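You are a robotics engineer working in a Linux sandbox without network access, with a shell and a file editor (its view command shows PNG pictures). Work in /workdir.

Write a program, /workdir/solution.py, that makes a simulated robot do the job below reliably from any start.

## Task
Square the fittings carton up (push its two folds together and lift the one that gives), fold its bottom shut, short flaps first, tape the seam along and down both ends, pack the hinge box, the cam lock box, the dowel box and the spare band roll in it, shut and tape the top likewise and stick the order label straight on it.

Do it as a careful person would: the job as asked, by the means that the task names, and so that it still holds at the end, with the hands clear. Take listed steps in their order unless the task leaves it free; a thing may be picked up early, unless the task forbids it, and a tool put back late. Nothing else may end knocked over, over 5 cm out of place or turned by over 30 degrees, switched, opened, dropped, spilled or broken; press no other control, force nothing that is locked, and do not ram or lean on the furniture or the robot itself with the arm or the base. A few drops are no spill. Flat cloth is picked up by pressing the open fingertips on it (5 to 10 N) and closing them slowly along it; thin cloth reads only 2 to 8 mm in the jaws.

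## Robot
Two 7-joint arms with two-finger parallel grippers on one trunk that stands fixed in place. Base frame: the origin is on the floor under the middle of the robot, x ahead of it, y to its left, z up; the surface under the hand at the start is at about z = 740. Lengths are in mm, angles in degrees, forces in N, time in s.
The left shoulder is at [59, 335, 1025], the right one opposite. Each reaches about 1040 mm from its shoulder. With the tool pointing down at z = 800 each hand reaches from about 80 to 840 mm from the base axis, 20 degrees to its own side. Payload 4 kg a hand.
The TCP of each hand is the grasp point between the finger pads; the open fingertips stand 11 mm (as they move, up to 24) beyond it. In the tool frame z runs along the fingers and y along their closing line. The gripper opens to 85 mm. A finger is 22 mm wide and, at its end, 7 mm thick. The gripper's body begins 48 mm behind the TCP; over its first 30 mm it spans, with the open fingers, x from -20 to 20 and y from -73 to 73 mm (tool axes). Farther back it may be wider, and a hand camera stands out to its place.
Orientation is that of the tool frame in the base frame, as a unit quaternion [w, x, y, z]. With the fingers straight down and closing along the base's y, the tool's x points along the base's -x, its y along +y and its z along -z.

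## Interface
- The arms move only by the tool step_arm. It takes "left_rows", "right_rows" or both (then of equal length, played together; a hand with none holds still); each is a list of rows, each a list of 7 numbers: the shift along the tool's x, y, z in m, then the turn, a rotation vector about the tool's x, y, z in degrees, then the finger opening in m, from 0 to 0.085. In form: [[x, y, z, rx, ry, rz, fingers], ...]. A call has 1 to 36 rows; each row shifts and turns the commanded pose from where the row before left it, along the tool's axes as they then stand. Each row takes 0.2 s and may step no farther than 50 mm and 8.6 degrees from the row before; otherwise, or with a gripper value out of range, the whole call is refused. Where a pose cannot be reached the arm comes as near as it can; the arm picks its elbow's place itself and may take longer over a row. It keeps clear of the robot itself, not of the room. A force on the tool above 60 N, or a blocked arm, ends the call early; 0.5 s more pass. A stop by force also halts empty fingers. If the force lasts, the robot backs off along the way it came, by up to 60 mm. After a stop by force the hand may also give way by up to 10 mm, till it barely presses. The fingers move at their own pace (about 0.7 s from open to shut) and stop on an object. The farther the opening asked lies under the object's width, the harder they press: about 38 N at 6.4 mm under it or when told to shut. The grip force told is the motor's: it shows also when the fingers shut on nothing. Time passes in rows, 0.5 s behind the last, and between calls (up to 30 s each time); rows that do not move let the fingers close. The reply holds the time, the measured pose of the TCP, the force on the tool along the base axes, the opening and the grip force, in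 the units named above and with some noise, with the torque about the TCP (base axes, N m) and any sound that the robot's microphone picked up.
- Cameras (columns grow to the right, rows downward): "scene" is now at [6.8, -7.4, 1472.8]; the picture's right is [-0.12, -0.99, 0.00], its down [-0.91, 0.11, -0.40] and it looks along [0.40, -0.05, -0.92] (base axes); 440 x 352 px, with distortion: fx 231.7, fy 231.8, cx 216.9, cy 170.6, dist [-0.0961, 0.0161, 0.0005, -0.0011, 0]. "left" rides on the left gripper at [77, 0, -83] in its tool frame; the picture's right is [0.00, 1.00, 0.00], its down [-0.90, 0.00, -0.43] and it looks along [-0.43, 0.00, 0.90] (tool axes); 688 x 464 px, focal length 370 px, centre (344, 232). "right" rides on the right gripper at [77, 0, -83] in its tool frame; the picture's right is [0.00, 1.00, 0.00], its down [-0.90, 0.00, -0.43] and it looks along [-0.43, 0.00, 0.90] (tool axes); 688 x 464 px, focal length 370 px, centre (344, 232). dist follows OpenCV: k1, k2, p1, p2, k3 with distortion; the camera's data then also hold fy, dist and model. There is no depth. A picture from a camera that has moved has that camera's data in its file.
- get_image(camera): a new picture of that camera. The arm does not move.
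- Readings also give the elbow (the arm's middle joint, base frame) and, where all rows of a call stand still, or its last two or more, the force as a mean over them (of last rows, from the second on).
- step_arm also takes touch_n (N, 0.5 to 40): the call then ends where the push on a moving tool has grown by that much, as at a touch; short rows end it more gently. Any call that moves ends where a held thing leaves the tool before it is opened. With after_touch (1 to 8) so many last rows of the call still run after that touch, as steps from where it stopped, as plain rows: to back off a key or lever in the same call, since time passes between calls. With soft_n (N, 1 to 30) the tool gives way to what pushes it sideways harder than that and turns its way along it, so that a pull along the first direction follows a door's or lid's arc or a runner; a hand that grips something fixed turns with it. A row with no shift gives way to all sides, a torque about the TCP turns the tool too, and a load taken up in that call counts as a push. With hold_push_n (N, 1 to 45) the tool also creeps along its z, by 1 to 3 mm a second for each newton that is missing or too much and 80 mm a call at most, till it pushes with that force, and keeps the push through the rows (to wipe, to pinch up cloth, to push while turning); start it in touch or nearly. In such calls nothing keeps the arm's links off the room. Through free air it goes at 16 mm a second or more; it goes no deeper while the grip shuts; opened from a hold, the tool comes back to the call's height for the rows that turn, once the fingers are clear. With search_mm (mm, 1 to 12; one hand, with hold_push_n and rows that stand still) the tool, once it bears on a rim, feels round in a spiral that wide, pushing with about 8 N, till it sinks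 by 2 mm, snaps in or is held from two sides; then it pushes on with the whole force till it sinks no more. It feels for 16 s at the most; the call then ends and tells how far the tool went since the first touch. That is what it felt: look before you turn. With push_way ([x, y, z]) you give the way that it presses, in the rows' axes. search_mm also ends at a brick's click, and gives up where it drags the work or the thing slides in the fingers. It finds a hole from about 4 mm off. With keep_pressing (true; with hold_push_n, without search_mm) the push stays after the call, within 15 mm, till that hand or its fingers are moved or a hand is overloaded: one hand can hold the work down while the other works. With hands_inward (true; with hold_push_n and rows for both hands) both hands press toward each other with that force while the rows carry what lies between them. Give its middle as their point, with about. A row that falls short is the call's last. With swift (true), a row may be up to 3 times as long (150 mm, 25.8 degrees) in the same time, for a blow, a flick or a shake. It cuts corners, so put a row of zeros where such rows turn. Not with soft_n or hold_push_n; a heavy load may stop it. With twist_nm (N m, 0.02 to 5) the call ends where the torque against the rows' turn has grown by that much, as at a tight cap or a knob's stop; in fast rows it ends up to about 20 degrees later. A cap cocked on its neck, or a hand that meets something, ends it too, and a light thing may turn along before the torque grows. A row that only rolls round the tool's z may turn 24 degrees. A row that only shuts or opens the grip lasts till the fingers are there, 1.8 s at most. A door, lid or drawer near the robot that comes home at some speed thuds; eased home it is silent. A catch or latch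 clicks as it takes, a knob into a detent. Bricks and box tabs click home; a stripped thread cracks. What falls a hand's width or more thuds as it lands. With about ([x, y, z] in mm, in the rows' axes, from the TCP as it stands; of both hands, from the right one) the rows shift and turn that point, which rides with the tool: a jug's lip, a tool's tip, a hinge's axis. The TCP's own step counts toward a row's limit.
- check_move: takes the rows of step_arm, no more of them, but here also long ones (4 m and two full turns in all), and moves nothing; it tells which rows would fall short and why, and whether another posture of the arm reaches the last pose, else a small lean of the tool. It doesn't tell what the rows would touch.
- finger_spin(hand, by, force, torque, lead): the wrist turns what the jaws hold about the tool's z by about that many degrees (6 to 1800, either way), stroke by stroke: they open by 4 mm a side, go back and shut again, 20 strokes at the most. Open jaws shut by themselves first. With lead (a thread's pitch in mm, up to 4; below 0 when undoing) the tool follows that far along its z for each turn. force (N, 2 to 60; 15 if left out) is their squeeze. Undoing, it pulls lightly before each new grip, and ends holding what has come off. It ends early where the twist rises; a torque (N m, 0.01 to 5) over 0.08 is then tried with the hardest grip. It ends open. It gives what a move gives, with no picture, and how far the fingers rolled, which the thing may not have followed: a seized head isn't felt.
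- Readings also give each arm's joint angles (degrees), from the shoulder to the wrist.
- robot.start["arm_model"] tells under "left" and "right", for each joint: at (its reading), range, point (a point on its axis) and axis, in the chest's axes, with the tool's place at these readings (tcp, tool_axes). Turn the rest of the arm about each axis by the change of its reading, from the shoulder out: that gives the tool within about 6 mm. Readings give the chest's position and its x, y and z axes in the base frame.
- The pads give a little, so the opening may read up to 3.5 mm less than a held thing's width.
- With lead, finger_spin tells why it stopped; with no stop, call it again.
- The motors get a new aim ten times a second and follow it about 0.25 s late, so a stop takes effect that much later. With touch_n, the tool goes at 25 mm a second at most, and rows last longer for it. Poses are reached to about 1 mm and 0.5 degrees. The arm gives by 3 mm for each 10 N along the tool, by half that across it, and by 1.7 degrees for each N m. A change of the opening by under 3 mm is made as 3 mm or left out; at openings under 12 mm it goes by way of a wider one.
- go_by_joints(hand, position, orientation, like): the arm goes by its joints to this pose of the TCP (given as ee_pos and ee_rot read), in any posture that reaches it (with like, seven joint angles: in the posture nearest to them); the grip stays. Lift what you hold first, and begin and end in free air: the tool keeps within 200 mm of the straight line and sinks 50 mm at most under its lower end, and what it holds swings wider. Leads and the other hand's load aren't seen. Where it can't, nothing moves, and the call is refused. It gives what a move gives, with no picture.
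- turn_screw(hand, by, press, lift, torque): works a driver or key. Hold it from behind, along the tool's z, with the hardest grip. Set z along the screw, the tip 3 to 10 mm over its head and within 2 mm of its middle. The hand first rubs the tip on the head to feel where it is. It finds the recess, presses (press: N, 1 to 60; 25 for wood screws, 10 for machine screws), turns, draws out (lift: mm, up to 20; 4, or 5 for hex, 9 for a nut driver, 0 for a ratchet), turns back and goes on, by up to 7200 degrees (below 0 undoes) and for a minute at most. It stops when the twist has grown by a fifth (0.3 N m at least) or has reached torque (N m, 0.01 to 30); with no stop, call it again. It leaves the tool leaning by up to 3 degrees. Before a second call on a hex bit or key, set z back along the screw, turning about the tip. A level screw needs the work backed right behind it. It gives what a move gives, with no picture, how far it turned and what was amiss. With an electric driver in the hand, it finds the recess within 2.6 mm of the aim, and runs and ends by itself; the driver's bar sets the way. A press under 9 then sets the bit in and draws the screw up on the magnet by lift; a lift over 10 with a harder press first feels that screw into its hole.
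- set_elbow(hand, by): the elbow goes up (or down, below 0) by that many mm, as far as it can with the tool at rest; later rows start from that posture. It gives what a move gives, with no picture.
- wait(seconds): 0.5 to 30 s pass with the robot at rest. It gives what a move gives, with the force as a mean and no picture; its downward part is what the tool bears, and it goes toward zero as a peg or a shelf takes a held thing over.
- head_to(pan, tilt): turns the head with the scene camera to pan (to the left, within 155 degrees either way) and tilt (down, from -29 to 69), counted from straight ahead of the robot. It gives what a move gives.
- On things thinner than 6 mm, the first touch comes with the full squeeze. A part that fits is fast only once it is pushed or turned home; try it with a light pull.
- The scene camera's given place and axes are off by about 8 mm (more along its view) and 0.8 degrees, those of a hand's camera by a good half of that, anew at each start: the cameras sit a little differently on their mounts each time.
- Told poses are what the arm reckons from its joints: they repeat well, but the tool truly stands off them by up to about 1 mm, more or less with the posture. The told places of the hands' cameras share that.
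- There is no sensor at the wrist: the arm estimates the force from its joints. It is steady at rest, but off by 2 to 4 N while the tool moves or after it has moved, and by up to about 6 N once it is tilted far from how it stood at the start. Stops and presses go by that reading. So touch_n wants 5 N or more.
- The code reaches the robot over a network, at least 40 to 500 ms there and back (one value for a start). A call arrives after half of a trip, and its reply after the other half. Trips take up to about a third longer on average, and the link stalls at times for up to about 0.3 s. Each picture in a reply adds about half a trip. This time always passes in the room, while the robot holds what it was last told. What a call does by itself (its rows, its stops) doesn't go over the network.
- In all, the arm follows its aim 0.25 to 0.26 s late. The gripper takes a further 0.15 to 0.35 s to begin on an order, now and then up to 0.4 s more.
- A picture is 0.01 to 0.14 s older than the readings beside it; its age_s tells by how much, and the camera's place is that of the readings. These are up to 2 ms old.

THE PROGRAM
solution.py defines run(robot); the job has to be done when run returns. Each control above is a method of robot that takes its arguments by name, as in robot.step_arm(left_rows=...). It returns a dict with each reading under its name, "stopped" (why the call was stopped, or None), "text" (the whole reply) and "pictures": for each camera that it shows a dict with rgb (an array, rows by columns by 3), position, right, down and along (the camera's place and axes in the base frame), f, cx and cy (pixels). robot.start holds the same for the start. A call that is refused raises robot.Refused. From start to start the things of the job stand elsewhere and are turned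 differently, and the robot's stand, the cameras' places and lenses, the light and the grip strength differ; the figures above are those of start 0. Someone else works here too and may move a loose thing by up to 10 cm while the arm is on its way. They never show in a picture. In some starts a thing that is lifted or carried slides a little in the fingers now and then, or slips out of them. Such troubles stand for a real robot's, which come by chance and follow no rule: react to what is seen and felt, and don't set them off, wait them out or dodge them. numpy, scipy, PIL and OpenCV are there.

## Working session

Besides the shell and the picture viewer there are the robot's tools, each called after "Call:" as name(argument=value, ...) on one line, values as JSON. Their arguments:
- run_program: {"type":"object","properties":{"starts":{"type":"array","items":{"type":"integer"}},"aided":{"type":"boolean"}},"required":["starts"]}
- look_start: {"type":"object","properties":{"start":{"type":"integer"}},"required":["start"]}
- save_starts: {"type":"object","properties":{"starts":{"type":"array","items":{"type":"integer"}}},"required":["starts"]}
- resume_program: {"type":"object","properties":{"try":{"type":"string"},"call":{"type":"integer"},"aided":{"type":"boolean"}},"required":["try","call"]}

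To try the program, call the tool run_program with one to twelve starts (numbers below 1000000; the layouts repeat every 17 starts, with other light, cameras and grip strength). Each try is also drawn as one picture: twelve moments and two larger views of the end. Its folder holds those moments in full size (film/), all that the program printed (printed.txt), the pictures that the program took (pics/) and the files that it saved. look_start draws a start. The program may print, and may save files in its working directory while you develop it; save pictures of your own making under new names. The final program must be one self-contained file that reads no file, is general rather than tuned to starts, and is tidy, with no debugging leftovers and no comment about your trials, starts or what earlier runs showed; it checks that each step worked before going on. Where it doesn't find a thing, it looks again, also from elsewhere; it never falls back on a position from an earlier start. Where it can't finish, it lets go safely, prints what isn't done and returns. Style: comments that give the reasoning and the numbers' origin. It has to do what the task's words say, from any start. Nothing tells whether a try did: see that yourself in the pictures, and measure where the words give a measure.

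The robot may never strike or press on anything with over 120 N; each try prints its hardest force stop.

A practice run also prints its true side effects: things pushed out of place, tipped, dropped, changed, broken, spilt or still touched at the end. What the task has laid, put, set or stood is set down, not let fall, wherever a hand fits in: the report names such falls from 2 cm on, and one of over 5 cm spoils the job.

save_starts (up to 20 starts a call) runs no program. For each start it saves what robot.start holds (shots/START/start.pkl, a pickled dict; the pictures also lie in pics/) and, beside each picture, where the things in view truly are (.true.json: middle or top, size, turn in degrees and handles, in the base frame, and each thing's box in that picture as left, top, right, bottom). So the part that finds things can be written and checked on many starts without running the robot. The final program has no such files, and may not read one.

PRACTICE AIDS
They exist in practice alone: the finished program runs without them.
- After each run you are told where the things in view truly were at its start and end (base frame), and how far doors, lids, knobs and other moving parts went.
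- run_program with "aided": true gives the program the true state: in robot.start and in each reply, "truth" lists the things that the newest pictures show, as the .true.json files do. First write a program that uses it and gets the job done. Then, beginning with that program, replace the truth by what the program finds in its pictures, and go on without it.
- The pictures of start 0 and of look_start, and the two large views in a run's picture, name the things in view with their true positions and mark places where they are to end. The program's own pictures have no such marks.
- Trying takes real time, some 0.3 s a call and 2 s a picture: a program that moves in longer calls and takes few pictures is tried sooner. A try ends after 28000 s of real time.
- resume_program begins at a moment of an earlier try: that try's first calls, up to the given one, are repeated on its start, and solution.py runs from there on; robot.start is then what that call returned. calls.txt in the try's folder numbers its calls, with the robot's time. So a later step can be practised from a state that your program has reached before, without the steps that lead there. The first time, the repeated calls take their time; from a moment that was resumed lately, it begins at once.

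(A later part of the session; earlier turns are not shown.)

```bash
cd /workdir && ls && wc -l src/*.py solution.py
```

```text
__pycache__
cs.py
dev
ev.sh
fake.py
feas.py
feas2.py
fit.py
fit2.py
fv.sh
kin.py
lab.py
last.sh
lay.py
lg.sh
m.py
mk.sh
pics
res.sh
runs
see.sh
shots
solution.py
src
src_047
src_old
start0
summ.py
summ2.py
t1.py
t2.py
t3.py
t4.py
t5.py
t6.py
tables.json
ut.py
v
vt.py
   409 src/core.py
   140 src/dbg.py
    18 src/e1.py
    21 src/e2.py
    20 src/e3.py
    18 src/e4.py
    23 src/e5.py
    19 src/e6.py
   478 src/eyes.py
   316 src/job.py
    38 src/job0.py
    33 src/plan.py
   735 src/skills.py
  2078 solution.py
  4346 total
```

```bash
cd /workdir && cat src/core.py
```

```text
import math
import re

import cv2
import numpy as np
from scipy.optimize import least_squares, minimize
from scipy.spatial.distance import cdist
from scipy.spatial.transform import Rotation

LEFT, RIGHT = 'left', 'right'
HANDS = (LEFT, RIGHT)
SIDE = {LEFT: 1, RIGHT: -1}
X, Y, Z = np.eye(3)
TABLE = 740.0


class Trouble(Exception):
    """A step did not work out."""


class Slipped(Trouble):
    """What a hand carried has left its fingers."""


class Refusal(Trouble):
    """The robot would not make a move."""


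def expect(good, what):
    if not good:
        raise Trouble(what)


# ---------------------------------------------------------------- geometry

def vec(*a):
    return np.array(a, float)


def norm(v):
    return float(np.linalg.norm(v))


def unit(v):
    return np.asarray(v, float) / norm(v)


def sin(a):
    return math.sin(math.radians(a))


def cos(a):
    return math.cos(math.radians(a))


def wrap(a, period=360):
    return (a + period / 2) % period - period / 2


def heading(yaw):
    return vec(cos(yaw), sin(yaw), 0)


def yaw_of(v):
    return math.degrees(math.atan2(v[1], v[0]))


def turned(axis, angle):
    return Rotation.from_rotvec(unit(axis) * math.radians(angle)).as_matrix()


def rotvec(R):
    return Rotation.from_matrix(R).as_rotvec()


def matrix(rv):
    return Rotation.from_rotvec(rv).as_matrix()


def skew(vectors):
    """The matrices of the cross products with these vectors."""
    return np.tensordot(vectors, [[[0, 0, 0], [0, 0, -1], [0, 1, 0]], [[0, 0, 1], [0, 0, 0], [-1, 0, 0]],
                                  [[0, -1, 0], [1, 0, 0], [0, 0, 0]]], 1)


def frame(z, x):
    """Tool axes with the fingers along z and the camera on the side of x."""
    z = unit(z)
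    x = unit(x - z * (z @ x))
    return np.column_stack([x, np.cross(z, x), z])


def leaning(way, angle):
    """Direction of fingers that point down and, by angle, toward way."""
    return -Z * cos(angle) + way * sin(angle)


def tip_length(opening):
    """How far the fingertips stand beyond the TCP; they swing on an arc."""
    return float(np.interp(opening, [0, 20, 40, 60, 85], [23, 23.5, 21.8, 18, 10.3]))


def by_tip(point, R, opening=0):
    """The pose that has the middle between the fingertips at point."""
    return point - R[:, 2] * tip_length(opening), R, opening


def shifted(pose, by):
    return (pose[0] + by,) + tuple(pose[1:])


def despite(slide, pose):
    """The pose that brings a thing which has slid in the fingers to where it would be at pose."""
    R = pose[1] @ turned(Y, -slide[2])
    return (pose[0] - R @ (slide[0], 0, slide[1]), R) + tuple(pose[2:])


class Place:
    """A thing's middle and yaw; u runs along it and w across, to the left of u."""

    def __init__(self, x, y, z, yaw):
        self.middle, self.yaw = vec(x, y, z), yaw
        self.u, self.w = heading(yaw), heading(yaw + 90)

    def at(self, u=0, w=0, z=0):
        return self.middle + u * self.u + w * self.w + z * Z

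    def put(self, points):
        """From the thing's own axes into the robot's."""
        return self.middle + points @ np.array([self.u, self.w, Z])

    def near(self, other, mm, deg):
        return norm((other.middle - self.middle)[:2]) < mm and abs(wrap(other.yaw - self.yaw, 180)) < deg

    def but(self, z=None, yaw=None):
        return Place(*self.middle[:2], self.middle[2] if z is None else z, self.yaw if yaw is None else yaw)

    def toward(self, other, f):
        return Place(*self.middle + f * (other.middle - self.middle), self.yaw + f * (other.yaw - self.yaw))

    def facing(self, yaw):
        """The same place of a symmetric thing, with u as near to yaw as can be."""
        return self.but(yaw=yaw + wrap(self.yaw - yaw, 180))


# ---------------------------------------------------------------- the arms

UPPER_ARM, FOREARM, WRIST = 421.0, 315.0, 308.0     # by the arm model; the last is from the wrist's bend to the TCP
END_MARGIN = vec(20, 15, 20, 6, 20, 12, 20)         # degrees that each joint should stay off its ends
NEAR, FAR = 250, 730    # wrist to shoulder, with the elbow at the ends of its range


class Arm:
    """Kinematics from the robot's own arm model, to choose poses that it can follow."""

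    def __init__(self, model, chest):
        self.q0 = vec(*model['at'])
        self.limit, self.middle = np.max(model['range'], 1), np.mean(model['range'], 1)
        self.points = np.array(model['point']) + chest
        self.axes = np.array([unit(a) for a in model['axis']])
        self.cross = skew(self.axes)
        self.tcp = vec(*model['tcp']) + chest
        self.tool = matrix(rotvec(np.array(model['tool_axes']).T))
        self.shoulder = self.points[1]
        self.wall = -700        # y of the wall on the right

    def forward(self, q):
        R, t, points, axes = np.eye(3), np.zeros(3), [], []
        for p, a, K, d in zip(self.points, self.axes, self.cross, np.radians(q - self.q0)):
            points.append(R @ p + t)
            axes.append(R @ a)
            R = R @ (np.eye(3) + math.sin(d) * K + (1 - math.cos(d)) * K @ K)
            t = points[-1] - R @ p
        return R @ self.tcp + t, R @ self.tool, np.array(points), np.array(axes)

    def _jacobian(self, q):
        p, R, points, axes = self.forward(q)
        return p, R, np.vstack([np.einsum('ijk,ik->ji', skew(axes), p - points) / 300, axes.T])

    def follow(self, q, pose):
        """The joints at pose and the miss in mm, if the arm goes there from q by the least joint motion, as it does."""
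        for _ in range(12):
            p, R, J = self._jacobian(q)
            miss = np.r_[(pose[0] - p) / 300, rotvec(pose[1] @ R.T)]
            if norm(miss) < .005:
                break
            dq = J.T @ np.linalg.solve(J @ J.T + 1e-4 * np.eye(6), miss * min(1, .25 / norm(miss)))
            q = np.clip(q + np.degrees(dq), -self.limit + 2 * self.middle, self.limit)
        return q, 300 * norm(miss)

    def swivel(self, q):
        """How far the elbow is swung outward from straight up, about the line from shoulder to wrist."""
        points = self.forward(q)[2]
        line = unit(points[5] - points[1])
        up = unit(Z - line * line[2])
        elbow = points[3] - points[1]
        return math.degrees(math.atan2(elbow @ np.cross(up, line) * np.sign(self.shoulder[1]), elbow @ up))

    def postures(self, pose, bend=1):
        """Joint angles for a pose with the elbow swung out by various angles, and the wrist bent that way (1 or -1).

        They are worked out for an arm without its small offsets, which stands straight up at zero, and then refined."""
        out = pose[0] - WRIST * pose[1][:, 2] - self.shoulder
        line, d = unit(out), np.clip(norm(out), NEAR, FAR)
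        up = unit(Z - line * line[2])
        along = (d * d + UPPER_ARM ** 2 - FOREARM ** 2) / (2 * d)
        _, upright, _, axes = self.forward(np.zeros(7))
        for swivel in (0, 15, 28, 40, 52, 65, 80):
            aside = cos(swivel) * up + sin(swivel) * np.cross(up, line) * np.sign(self.shoulder[1])
            elbow = along * line + math.sqrt(UPPER_ARM ** 2 - along ** 2) * aside
            upper, fore = frame(elbow, line), frame(d * line - elbow, -elbow)
            a, b, c = Rotation.from_matrix(fore.T @ pose[1] @ upright.T).as_euler('ZYZ', True)
            q = vec(*Rotation.from_matrix(upper).as_euler('ZYZ', True), math.degrees(math.acos(upper[:, 2] @ fore[:, 2])),
                    a + 90 - 90 * bend, bend * b, c + 90 - 90 * bend)
            q, miss = self.follow(wrap(q) * np.sign(axes.sum(1)), pose)
            if miss < 2 and (abs(q - self.middle) < self.limit - self.middle - 3).all():
                yield q

    def strain(self, q, poses):
        """How badly the arm follows the poses from q: misses, joints near their ends, the elbow near the wall,
        inward or low, the upper arm so upright that the shoulder may go over, and the forearm turned over."""
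        worst = 0
        for pose in poses:
            q, miss = self.follow(q, pose)
            ends = np.maximum(0, abs(q - self.middle) - (self.limit - self.middle - END_MARGIN))
            swivel = self.swivel(q)
            wall = max(0, self.wall + 90 - self.forward(q)[2][:, 1].min())
            worst = max(worst, max(0, miss - 2) + (ends ** 2).sum() / 15 + (wall / 8) ** 2
                        + (max(0, 5 - swivel) / 10) ** 2 + (max(0, swivel - 50) / 20) ** 2
                        + (np.clip(16 - q[1], 0, 22) / 3.5) ** 2 + (max(0, abs(q[4]) - 105) / 12) ** 2)
        return worst

    def room(self, *poses):
        """The least margin of the poses in mm: to the wrist's reach, and at 4 mm a degree to the end of its bend."""
        margins = []
        for p, R, *_ in poses:
            out = p - WRIST * R[:, 2] - self.shoulder
            d = np.clip(norm(out), NEAR, FAR)
            elbow = math.acos((FOREARM ** 2 + d * d - UPPER_ARM ** 2) / (2 * FOREARM * d))
            bend = math.degrees(math.acos(unit(out) @ R[:, 2]) - .8 * elbow)
            margins += [FAR - norm(out), norm(out) - NEAR - 20, 4 * (self.limit[5] - bend)]
        return min(margins)

    def within_reach(self, pose):
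        """The pose, shifted toward or away from the shoulder as far as it needs."""
        out = unit(pose[0] - WRIST * pose[1][:, 2] - self.shoulder)
        tries = [shifted(pose, d * out) for d in (0, -15, 15, -30, 30, -50, 50, -75, 75, -100, 100, -130)]
        return max(tries, key=lambda t: min(self.room(t), 15))


class Body:
    """The robot, moved by absolute poses (position, axes, opening); None leaves a part as it is."""

    def __init__(self, robot):
        self.robot, self.now = robot, dict(robot.start)
        chest = vec(*self.now['chest position'])
        self.arm = {h: Arm(self.now['arm_model'][h], chest) for h in HANDS}
        self.aim = {h: (*self.pose(h), self.opening(h)) for h in HANDS}
        self.carrying = {}      # hand: name of the thing
        self.heard = ''

    def call(self, name, **arguments):
        try:
            reply = getattr(self.robot, name)(**arguments)
        except self.robot.Refused as refusal:
            raise Refusal(f'the robot refused {name}: {refusal}')
        self.now.update(reply)
        self.heard += ' '.join(re.findall('heard:(.*)', reply['text']))
        stop = reply.get('stopped') or ''
        if stop:    # any stop sets the aims of both hands to where they are
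            self.aim = {h: (*self.pose(h), self.aim[h][2]) for h in HANDS}
        for h in self.carrying:
            if 'left the tool' in stop and h + ' hand' in stop:
                raise Slipped(f'the {self.carrying.pop(h)} slipped out of the fingers')
        return reply

    def pose(self, hand):
        w, x, y, z = self.now[hand + '_ee_rot']
        return vec(*self.now[hand + '_ee_pos']), Rotation.from_quat([x, y, z, w]).as_matrix()

    def opening(self, hand):
        return self.now[hand + '_opening']

    def joints(self, hand):
        return vec(*self.now[hand + '_joint angles'])

    def force(self, hand):
        return vec(*self.now[hand + '_wrist_force'])

    def lag(self, hand):
        """How far the tool is held off its aim: about 0.7 mm per newton, and less noisy than the force."""
        return self.pose(hand)[0] - self.aim[hand][0]

    def wait(self, seconds):
        self.call('wait', seconds=seconds)

    def _rows(self, ways, mm, deg):
        """Cuts ways of equal length into steps of at most mm and deg."""
        rows, last = [], dict(self.aim)
        for goals in zip(*ways.values()):
            legs, n = {}, 1
            for h, goal in zip(ways, goals):
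                new = tuple(a if b is None else b for a, b in zip(last[h], (*goal, None, None)))
                shift, turn = new[0] - last[h][0], rotvec(last[h][1].T @ new[1])
                n = max(n, math.ceil(max(norm(shift) / mm, math.degrees(norm(turn)) / deg) - 1e-6))
                legs[h], last[h] = (last[h], shift, turn, new[2]), new
            rows += [{h: (old[0] + shift * k / n, old[1] @ matrix(turn * k / n), opening)
                      for h, (old, shift, turn, opening) in legs.items()} for k in range(1, n + 1)]
        return rows

    def move(self, mm=40, deg=7, rest=1, touch=None, **ways):
        """Moves the named hands together through a pose or a list of poses each.

        Returns whether it ended at a touch."""
        ways = {h: way if isinstance(way, list) else [way] for h, way in ways.items()}
        rows = self._rows(ways, mm, deg)
        rows += rows[-1:] * rest
        stops = 0
        while rows:
            before, batch = dict(self.aim), {h + '_rows': [] for h in rows[0]}
            for row in rows[:36]:
                for h, (p, R, opening) in row.items():
                    p0, R0, _ = self.aim[h]
                    step = [*R0.T @ (p - p0) / 1000, *np.degrees(rotvec(R0.T @ R)), min(opening, 85) / 1000]
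                    batch[h + '_rows'].append([float(v) for v in step])
                    self.aim[h] = row[h]
            stop = self.call('step_arm', **batch, **({'touch_n': touch} if touch else {}))['stopped']
            if not stop:
                rows = rows[36:]
                continue
            if touch and 'as much as was asked' in stop:
                return True
            expect('left the tool' in stop and stops < 4, stop)
            # Two fingertips that only rested on card count as a grip too: go on from there.
            stops += 1
            done = re.search(r'row (\d+)', stop)
            rows = [{**before, **row} for row in rows[min(int(done[1]) if done else len(rows), len(rows), 36) - 1:]]
            rows = self._rows({h: [rows[0][h]] for h in HANDS}, mm, deg) + rows[1:]
        for h in ways:
            if norm(self.lag(h)) > 24:
                self.aim[h] = (*self.pose(h), self.aim[h][2])
                raise Trouble(f'the {h} hand did not get where it was sent')
        return False

    def feel(self, **ways):
        """Moves slowly where nothing should be, and stops at a push of 12 N, well over the reading's drift."""
        expect(not self.move(mm=5, deg=3, touch=12, **ways), 'something is in the way')

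    def shift(self, opening=None, mm=40, rest=1, **shifts):
        ways = {h: (self.aim[h][0] + by, None, opening) for h, by in shifts.items()}
        return self.move(mm=mm, rest=rest, **ways)

    def grip(self, hand, opening):
        self.move(rest=3, **{hand: (None, None, opening)})

    def route(self, hand, goal):
        """The strain and the poses of a way to goal through free air, rolling the way round that suits the wrist."""
        arm, (p0, R0, _) = self.arm[hand], self.aim[hand]
        axis = np.cross(R0[:, 2], goal[1][:, 2])
        tilt = axis / (norm(axis) + 1e-9) * math.atan2(norm(axis), R0[:, 2] @ goal[1][:, 2])
        roll = yaw_of(((matrix(tilt) @ R0).T @ goal[1])[:, 0])
        routes = []
        for r in (roll, roll - math.copysign(360, roll)):
            way = [arm.within_reach((p0 + f * (goal[0] - p0), matrix(f * tilt) @ R0 @ turned(Z, f * r), *goal[2:]))
                   for f in np.arange(1, 8) / 8] + [goal]
            routes.append((arm.strain(self.joints(hand), way) + abs(r) / 100, way))
            if routes[0][0] < 4:
                break
        return min(routes, key=lambda route: route[0])

    def settle(self, hand, poses):
        """In free air: takes the posture from which the arm follows these poses best, if that gains anything."""
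        arm, q, here = self.arm[hand], self.joints(hand), self.aim[hand]
        now = arm.strain(q, poses)
        if now < 2:
            return
        options = [(arm.strain(other, poses) + norm(other - q) / 100, other, here)
                   for bend in (1, -1) for other in arm.postures(here, bend) if abs(other - q).max() < 100]
        # Turning the wrist over swings the tool wide, so that is done high over the table and away from the other hand.
        raised = [arm.within_reach(shifted(here, f * max(0, 1150 - here[0][2]) * Z)) for f in (1, .5)]
        high = next((pose for pose in raised if arm.strain(q, [pose]) < arm.strain(q, [here]) + 15), here)
        alone = all(norm(high[0] - self.aim[h][0]) > 220 for h in HANDS if h != hand)
        if alone and hand not in self.carrying and min([now] + [option[0] for option in options]) > 8:
            options += [(arm.strain(other, [here] + poses) + 5, other, high)
                        for bend in (1, -1) for other in arm.postures(high, bend)]
        strain, best, pose = min(options, key=lambda option: option[0], default=(now, q, here))
        if strain < now - 1:
            if pose is not here:
                self.move(**{hand: pose})
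            try:
                self.call('go_by_joints', hand=hand, position=pose[0].tolist(), like=best.tolist(),
                          orientation=np.roll(Rotation.from_matrix(pose[1]).as_quat(), 1).tolist())
            except Refusal:
                pass        # the arm then finds a posture as it goes
            if pose is not here:
                self.move(rest=2, **{hand: here})

    def fly(self, **goals):
        """Takes each hand through free air to a pose, or to the first of a list, ready for the rest of it."""
        goals = {h: goal if isinstance(goal, list) else [goal] for h, goal in goals.items()}
        ways = {}
        for h, poses in goals.items():
            strain, ways[h] = self.route(h, poses[0])
            if strain > 12:
                self.settle(h, ways[h] + poses[1:])
        self.move(mm=48, deg=8.4, rest=2, **ways)
        for h, poses in goals.items():
            self.settle(h, poses)
            self.aim[h] = (*self.pose(h), self.aim[h][2])       # relative rows add up small errors
```

```bash
cd /workdir && cat src/job.py
```

```text
# ---------------------------------------------------------------- where to work

TURNING = 160   # the carton needs this radius to swing or flip: 146 to its farthest corner


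def clearance(discs, points):
    """The least gap between discs on the table (x, y, radius) and points."""
    return (cdist(points[:, :2], discs[:, :2]) - discs[:, 2]).min()


def discs(places, radius):
    return np.array([(*place.middle[:2], radius) for place in places])


def work_spots(body, eyes):
    """Where to stand the carton: across for flips and packing, and more or less lengthwise for taping,
    whose way uses up most of the right arm's reach."""
    right, left = body.arm[RIGHT], body.arm[LEFT]
    fixed, goods = eyes.points(GUN, LABEL), [eyes.points(name) for name in GOODS]

    def space(x, y, front, back):
        """Goods can be moved, so they only count a little."""
        disc = vec(x, y, TURNING)[None]
        gap = min(x - eyes.front - front, eyes.to_leaflet(vec(x, y)) - back, clearance(disc, fixed))
        return 3 * min(gap, 15) - 6 * sum(clearance(disc, points) < 0 for points in goods) - abs(y - 40) / 10

    def taping(x, y, yaw):
        boxes = [Place(x, y, z, yaw) for z in (ON_FLAPS, ON_BOTTOM)]
        p, R = gun_pose(boxes[0], -117, -9, LEAN)
        off_left_arm = norm((p - 115 * R[:, 0] - left.shoulder)[:2]) - 90       # the end of the gun's handle
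        return min(min(right.room(gun_pose(b, 150, DOWN, 0), gun_pose(b, 118, 15, 0), gun_pose(b, -117, -9, LEAN),
                                  gun_pose(b, -145, DOWN, 30)), left.room(beside_pose(b)), off_left_arm) for b in boxes)

    def turning(x, y):
        low = Place(x, y, ON_BOTTOM, -90)
        return min(Carry(body, low.but(z=ON_SIDE), low, True, True).margin,
                   left.room(pack_pose(low, 55, 0, 0, 200), pack_pose(low, 55, -25, -17, 68)) + 20)

    grid = [(x, y) for x in eyes.front + np.arange(100, 300, 12) for y in range(-80, 221, 20)]
    # The gun's roll stands out 205 behind the middle at the height of the leaflet's foot.
    spaces = sorted(((space(x, y, 125, 205), x, y) for x, y in grid), reverse=True)
    expect(spaces[0][0] > -120, 'there is no room to work')
    _, x, y, yaw = max((room + min(taping(x, y, yaw), 70) - abs(yaw + 10) / 2, x, y, yaw)
                       for room, x, y in spaces[:50] for yaw in range(-25, 26, 5))
    spaces = sorted(((space(*spot, 95, TURNING) - norm(vec(x, y) - spot) / 10, *spot) for spot in grid), reverse=True)
    across = max(spaces[:70:2], key=lambda s: s[0] + turning(*s[1:]))[1:]
    return Place(*across, ON_FLAPS, -90), Place(x, y, ON_FLAPS, yaw)


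def swept(start, goal):
    """Points on the flat carton's outline as it is first shifted and then turned from start to goal."""
    corners = sheet((-FOLD, FOLD), (-124.5, 124.5), (0, 0))
    outline = np.linspace(corners, corners[[1, 3, 0, 2]], 13)[:12].reshape(-1, 3)
    between = goal.but(yaw=start.yaw)
    places = [start.toward(between, f) for f in np.linspace(0, 1, 5)] + [between.toward(goal, f) for f in np.linspace(0, 1, 6)]
    return np.array([place.put(outline) for place in places])


def squaring_zone(flat, goal, across):
    """Where no goods may be while the flat carton is dragged to goal, squared up and flipped."""
    zone = [discs([Place(*goal.at(-FOLD - 20, ALONG), 0)], 42), discs([squared(goal), across], TURNING),
            discs([Place(*place.at(-165, -40), 0) for place in (squared(goal), across)], 60)]     # the left hand in flips
    if goal is not flat:
        points = swept(flat, goal)[1:].reshape(-1, 3)
        zone.append(np.c_[points[:, :2], np.full(len(points), 8)])
    return np.vstack(zone)


def squaring_place(body, eyes, across):
    """Where to square the carton up: as it lies, or dragged to where fingers fit at its folds and it is in good reach."""
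    flat = eyes.place[CARTON]
    fixed, goods = eyes.points(GUN, LABEL), [eyes.points(name)[::3] for name in GOODS]
    fixed_discs = np.c_[fixed[::2, :2], np.zeros(len(fixed[::2]))]

    def gaps(outline):
        return min(clearance(fixed_discs, outline), eyes.to_leaflet(outline).min())

    def merit(goal):
        left, right = fold_poses(goal)
        lying = squared(goal)
        needs = [hand_gap(right, fixed) - 6, clearance(discs([lying], TURNING), fixed),
                 eyes.to_leaflet(lying.middle) - TURNING, min(goal.at(u, -48)[0] for u in (-FOLD, FOLD)) - eyes.front - 20,
                 body.arm[LEFT].room(shifted(left, 65 * Z)) - 5, body.arm[RIGHT].room(shifted(right, 65 * Z)) - 5]
        return (5 * sum(min(need, 0) for need in needs) - norm((lying.middle - across.middle)[:2]) / 4
                - max(0, abs(goal.yaw + 90) - 12) * 4 - (goal is not flat) * (20 + norm(goal.middle - flat.middle) / 10))

    def on_the_way(goal):
        outlines, zone = swept(flat, goal), squaring_zone(flat, goal, across)
        scrape = min(0, gaps(outlines.reshape(-1, 3)) - min(gaps(outlines[0]) - 1, 8))
        return 10 * scrape - 15 * sum(clearance(zone, points) < 0 for points in goods)

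    goals = [Place(*flat.middle + (dx, dy, 0), yaw) for dx in range(-150, 76, 15) for dy in range(-120, 136, 15)
             for yaw in {np.clip(flat.yaw, -100, -80), -90}]
    return max([flat] + sorted(goals, key=merit)[-120:], key=lambda goal: merit(goal) + on_the_way(goal))


# ---------------------------------------------------------------- the job

class Job:
    """The form that the carton is in tells which step comes next."""

    def __init__(self, robot):
        self.body = Body(robot)
        self.eyes = Eyes(self.body)
        self.surveyed = self.labelled = False
        self.across = self.spot = self.gun_home = self.label_way = None
        self.tape_good, self.checked, self.retaped, self.maybe_inside, self.flaws = False, [], [], [], []
        self.steps = [
            ('square the carton up', self.square), ('stand it bottom up', self.flip),
            ('fold the short bottom flaps', self.short_flaps), ('fold the long bottom flaps', self.long_flaps),
            ('tape the bottom', self.tape), ('turn it over', self.turn_over), ('stand it upright', self.flip),
            ('pack it and fold the short top flaps', self.pack), ('fold the long top flaps', self.long_flaps),
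            ('tape the top', self.tape), ('stick the label on', self.label)]

    def stage(self):
        return FORMS.index(self.eyes.model[CARTON])

    def reached(self, place=None):
        """Notes the next form; the next look checks it."""
        self.eyes.note(CARTON, place or self.eyes.place[CARTON], FORMS[self.stage() + 1])

    def loose_goods(self):
        return [name for name in GOODS if name in self.eyes.place]

    def work_zone(self):
        return discs([self.across, self.spot], TURNING)

    def clear(self, zone):
        """Sets aside the goods that lie in the zone, or that could not be picked up past the open carton."""
        body, eyes = self.body, self.eyes
        corners = FORMS[7].at(self.across.but(z=ON_BOTTOM))
        carton = np.vstack([np.linspace(s[i], s[j], 12) for s in corners for i in range(len(s)) for j in range(i)])
        in_the_way = [name for name in self.loose_goods() if clearance(zone, eyes.points(name)) < 0
                      or self.stage() <= 7 and pick_poses(body, eyes, name, eyes.place[name], carton)[0] < 8]
        for name in sorted(in_the_way, key=lambda n: -pick_poses(body, eyes, n, eyes.place[n], eyes.others(n))[0]):
            park(body, eyes, RIGHT)
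            take_good(body, eyes, name)
            set_aside(body, eyes, np.vstack([zone, discs([self.across], TURNING + 35)]))

    def square(self):
        body, eyes = self.body, self.eyes
        if not self.surveyed:
            survey(body, eyes)
            missing = find(body, eyes, GUN, LABEL, *GOODS)
            expect(not missing, 'not in sight: ' + ', '.join(missing))
            expect(look_over(body, eyes, GUN), f'the {GUN} is not as expected')
            self.surveyed = True
        self.across, self.spot = work_spots(body, eyes)
        flat = eyes.place[CARTON]
        goal = squaring_place(body, eyes, self.across)
        self.clear(np.vstack([squaring_zone(flat, goal, self.across), self.work_zone()]))
        if goal is not flat:
            drag(body, eyes, goal)
        square_up(body, eyes)
        self.reached(squared(eyes.place[CARTON]))

    def flip(self):
        body, eyes, start = self.body, self.eyes, self.eyes.place[CARTON]
        end = self.across.but(z=FORMS[self.stage() + 1].height)
        if Carry(body, start, end, True, True).margin < 15:
            swing(body, eyes, self.across)
        carry(body, eyes, end, flip=True)
        self.reached(end)

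    def short_flaps(self):
        swing(self.body, self.eyes, self.across)
        fold_short_flaps(self.body, self.eyes)
        self.reached()

    def long_flaps(self):
        swing(self.body, self.eyes, self.spot)
        fold_long_flaps(self.body, self.eyes)
        self.reached()

    def tape(self):
        body, eyes = self.body, self.eyes
        if not eyes.place[CARTON].near(self.spot, 35, 12):
            swing(body, eyes, self.spot)
        box = hold_shut(body, eyes)
        take_gun(body, eyes)
        self.gun_home = self.gun_home or eyes.place[GUN]
        self.tape_good = tape_seam(body, eyes, box)
        if self.steps[self.stage()][1] == self.tape:
            self.reached()
        lay_gun(body, eyes, self.gun_home)

    def check_tape(self):
        """Tapes the seam again, twice at most, if it did not sound right or shows bare card."""
        form = self.stage()
        while form not in self.checked:
            top, end = bare_seam(self.body, self.eyes)
            good = self.tape_good and top < .05 and end < .2
            if good or self.retaped.count(form) == 2:
                self.checked.append(form)
                self.flaws += ['the tape does not cover the whole seam'] * (not good)
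            else:
                self.retaped.append(form)
                self.tape()

    def turn_over(self):
        self.check_tape()
        swing(self.body, self.eyes, self.across)
        self.flip()

    def make_room(self, name):
        """A good that slipped may have landed too near another or the carton for the fingers."""
        body, eyes, box = self.body, self.eyes, self.eyes.place[CARTON]

        def gap(obstacles):
            return pick_poses(body, eyes, name, eyes.place[name], obstacles)[0]

        if gap(eyes.others(name)) > 0:
            return
        neighbour = max([CARTON, *self.loose_goods()], key=lambda other: gap(eyes.others(name, other)) - 99 * (other == name))
        if neighbour == CARTON:
            walls, others = eyes.points(CARTON), eyes.others(CARTON)[1:]
            shifts = [far * heading(way) for far in (50, 90) for way in range(0, 360, 30)]
            shifts = [s for s in shifts if eyes.room(box.middle + s) > 85 and Carry(body, box, Place(*box.middle + s, box.yaw), True, False).margin > 0]
            shift = max(shifts, key=lambda s: min(gap(walls + s), 8) + min(cdist((walls[1:] + s)[::4], others[::3]).min(), 20) - norm(s) / 30)
            swing(body, eyes, Place(*box.middle + shift, box.yaw))
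            neighbour = name
        take_good(body, eyes, neighbour)
        set_aside(body, eyes, discs([self.across], TURNING + 35))
        swing(body, eyes, self.across)

    def pack(self):
        body, eyes = self.body, self.eyes
        swing(body, eyes, self.across)
        for name in self.loose_goods():
            self.make_room(name)
            body.fly(right=watch_pose(body, eyes.place[CARTON]))
            take_good(body, eyes, name)
            try:
                put_good(body, eyes)
            except Slipped:
                box = eyes.place[CARTON]
                off = body.pose(LEFT)[0] - box.middle
                self.maybe_inside += [name] * bool(abs(off @ box.u) < HALF_LENGTH + 60 and abs(off @ box.w) < HALF_WIDTH + 60)
                raise
        self.short_flaps()

    def label(self):
        body, eyes = self.body, self.eyes
        if LEFT not in body.carrying:
            self.check_tape()
            swing(body, eyes, label_spot(body, eyes.place[CARTON].facing(0), -70))
            self.label_way = take_label(body, eyes)
        stick_label(body, eyes, self.label_way)
        self.labelled = True
        park(body, eyes, LEFT)
        skew = label_skew(body, eyes)
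        if skew is None or skew > 8:
            self.flaws.append('the label is not straight on the carton')

    def let_go(self):
        """Backs both hands off whatever they touch, lays down the gun or a good, and parks."""
        body, eyes = self.body, self.eyes
        body.aim = {h: (*body.pose(h), body.aim[h][2] if h in body.carrying else body.opening(h)) for h in HANDS}
        if RIGHT not in body.carrying and body.opening(RIGHT) < 30 and body.now['right_grip_force'] > 8:
            body.grip(RIGHT, min(85, body.opening(RIGHT) + 12))
        for h in HANDS:
            p, R, _ = body.aim[h]
            back = p - 35 * R[:, 2] * (h not in body.carrying)
            up = max(0, 1060 + 120 * (body.carrying.get(h) == GUN) - p[2])
            body.move(mm=20, **{h: [(back, R), body.arm[h].within_reach((back + up * Z, R))]})
        park(body, eyes, LEFT)
        if RIGHT in body.carrying:
            lay_gun(body, eyes, self.gun_home)
        park(body, eyes, RIGHT)
        if body.carrying.get(LEFT) in GOODS:
            set_aside(body, eyes, self.work_zone())

    def take_stock(self):
        """Finds out how things stand: the last step may have failed, or done its work all the same."""
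        body, eyes, stage = self.body, self.eyes, self.stage()
        if not self.surveyed:
            return
        # Each step begins with a look, so it either has not begun or started from the right form.
        begun = eyes.confirmed.get(CARTON) is FORMS[stage]
        packing = stage == 7 and self.loose_goods()
        eyes.stances[CARTON] = FORMS[stage:stage + 2 - bool(packing)] if begun else FORMS[stage - 1:stage + 1]
        missing = find(body, eyes, CARTON, GUN, *self.loose_goods(), *[LABEL] * (LEFT not in body.carrying))
        expect(CARTON not in missing, 'the carton is in none of the forms that it should have')
        for name in set(missing) & set(GOODS):
            del eyes.place[name]
            self.flaws += [f'the {name} was dropped and not found again'] * (name not in self.maybe_inside)

    def run(self):
        failures = dict.fromkeys(range(len(FORMS)), 0)
        sound = True
        while not self.labelled:
            stage = self.stage()
            try:
                if not sound:
                    self.let_go()
                    self.take_stock()
                    sound, stage = True, self.stage()
                self.steps[stage][1]()
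            except Trouble as trouble:
                print(f'Trying to {self.steps[stage][0]}: {trouble}.')
                sound = False
                failures[stage] += 1
                if failures[stage] > 5:
                    break
        try:
            self.let_go()
        except Trouble as trouble:
            print(f'Clearing the hands: {trouble}.')
        undone = [] if self.labelled else [name for name, _ in self.steps[self.stage():]]
        print('Not done: ' + '; '.join(undone + self.flaws) + '.' if undone or self.flaws else 'The carton is packed, taped and labelled.')


def run(robot):
    Job(robot).run()
```

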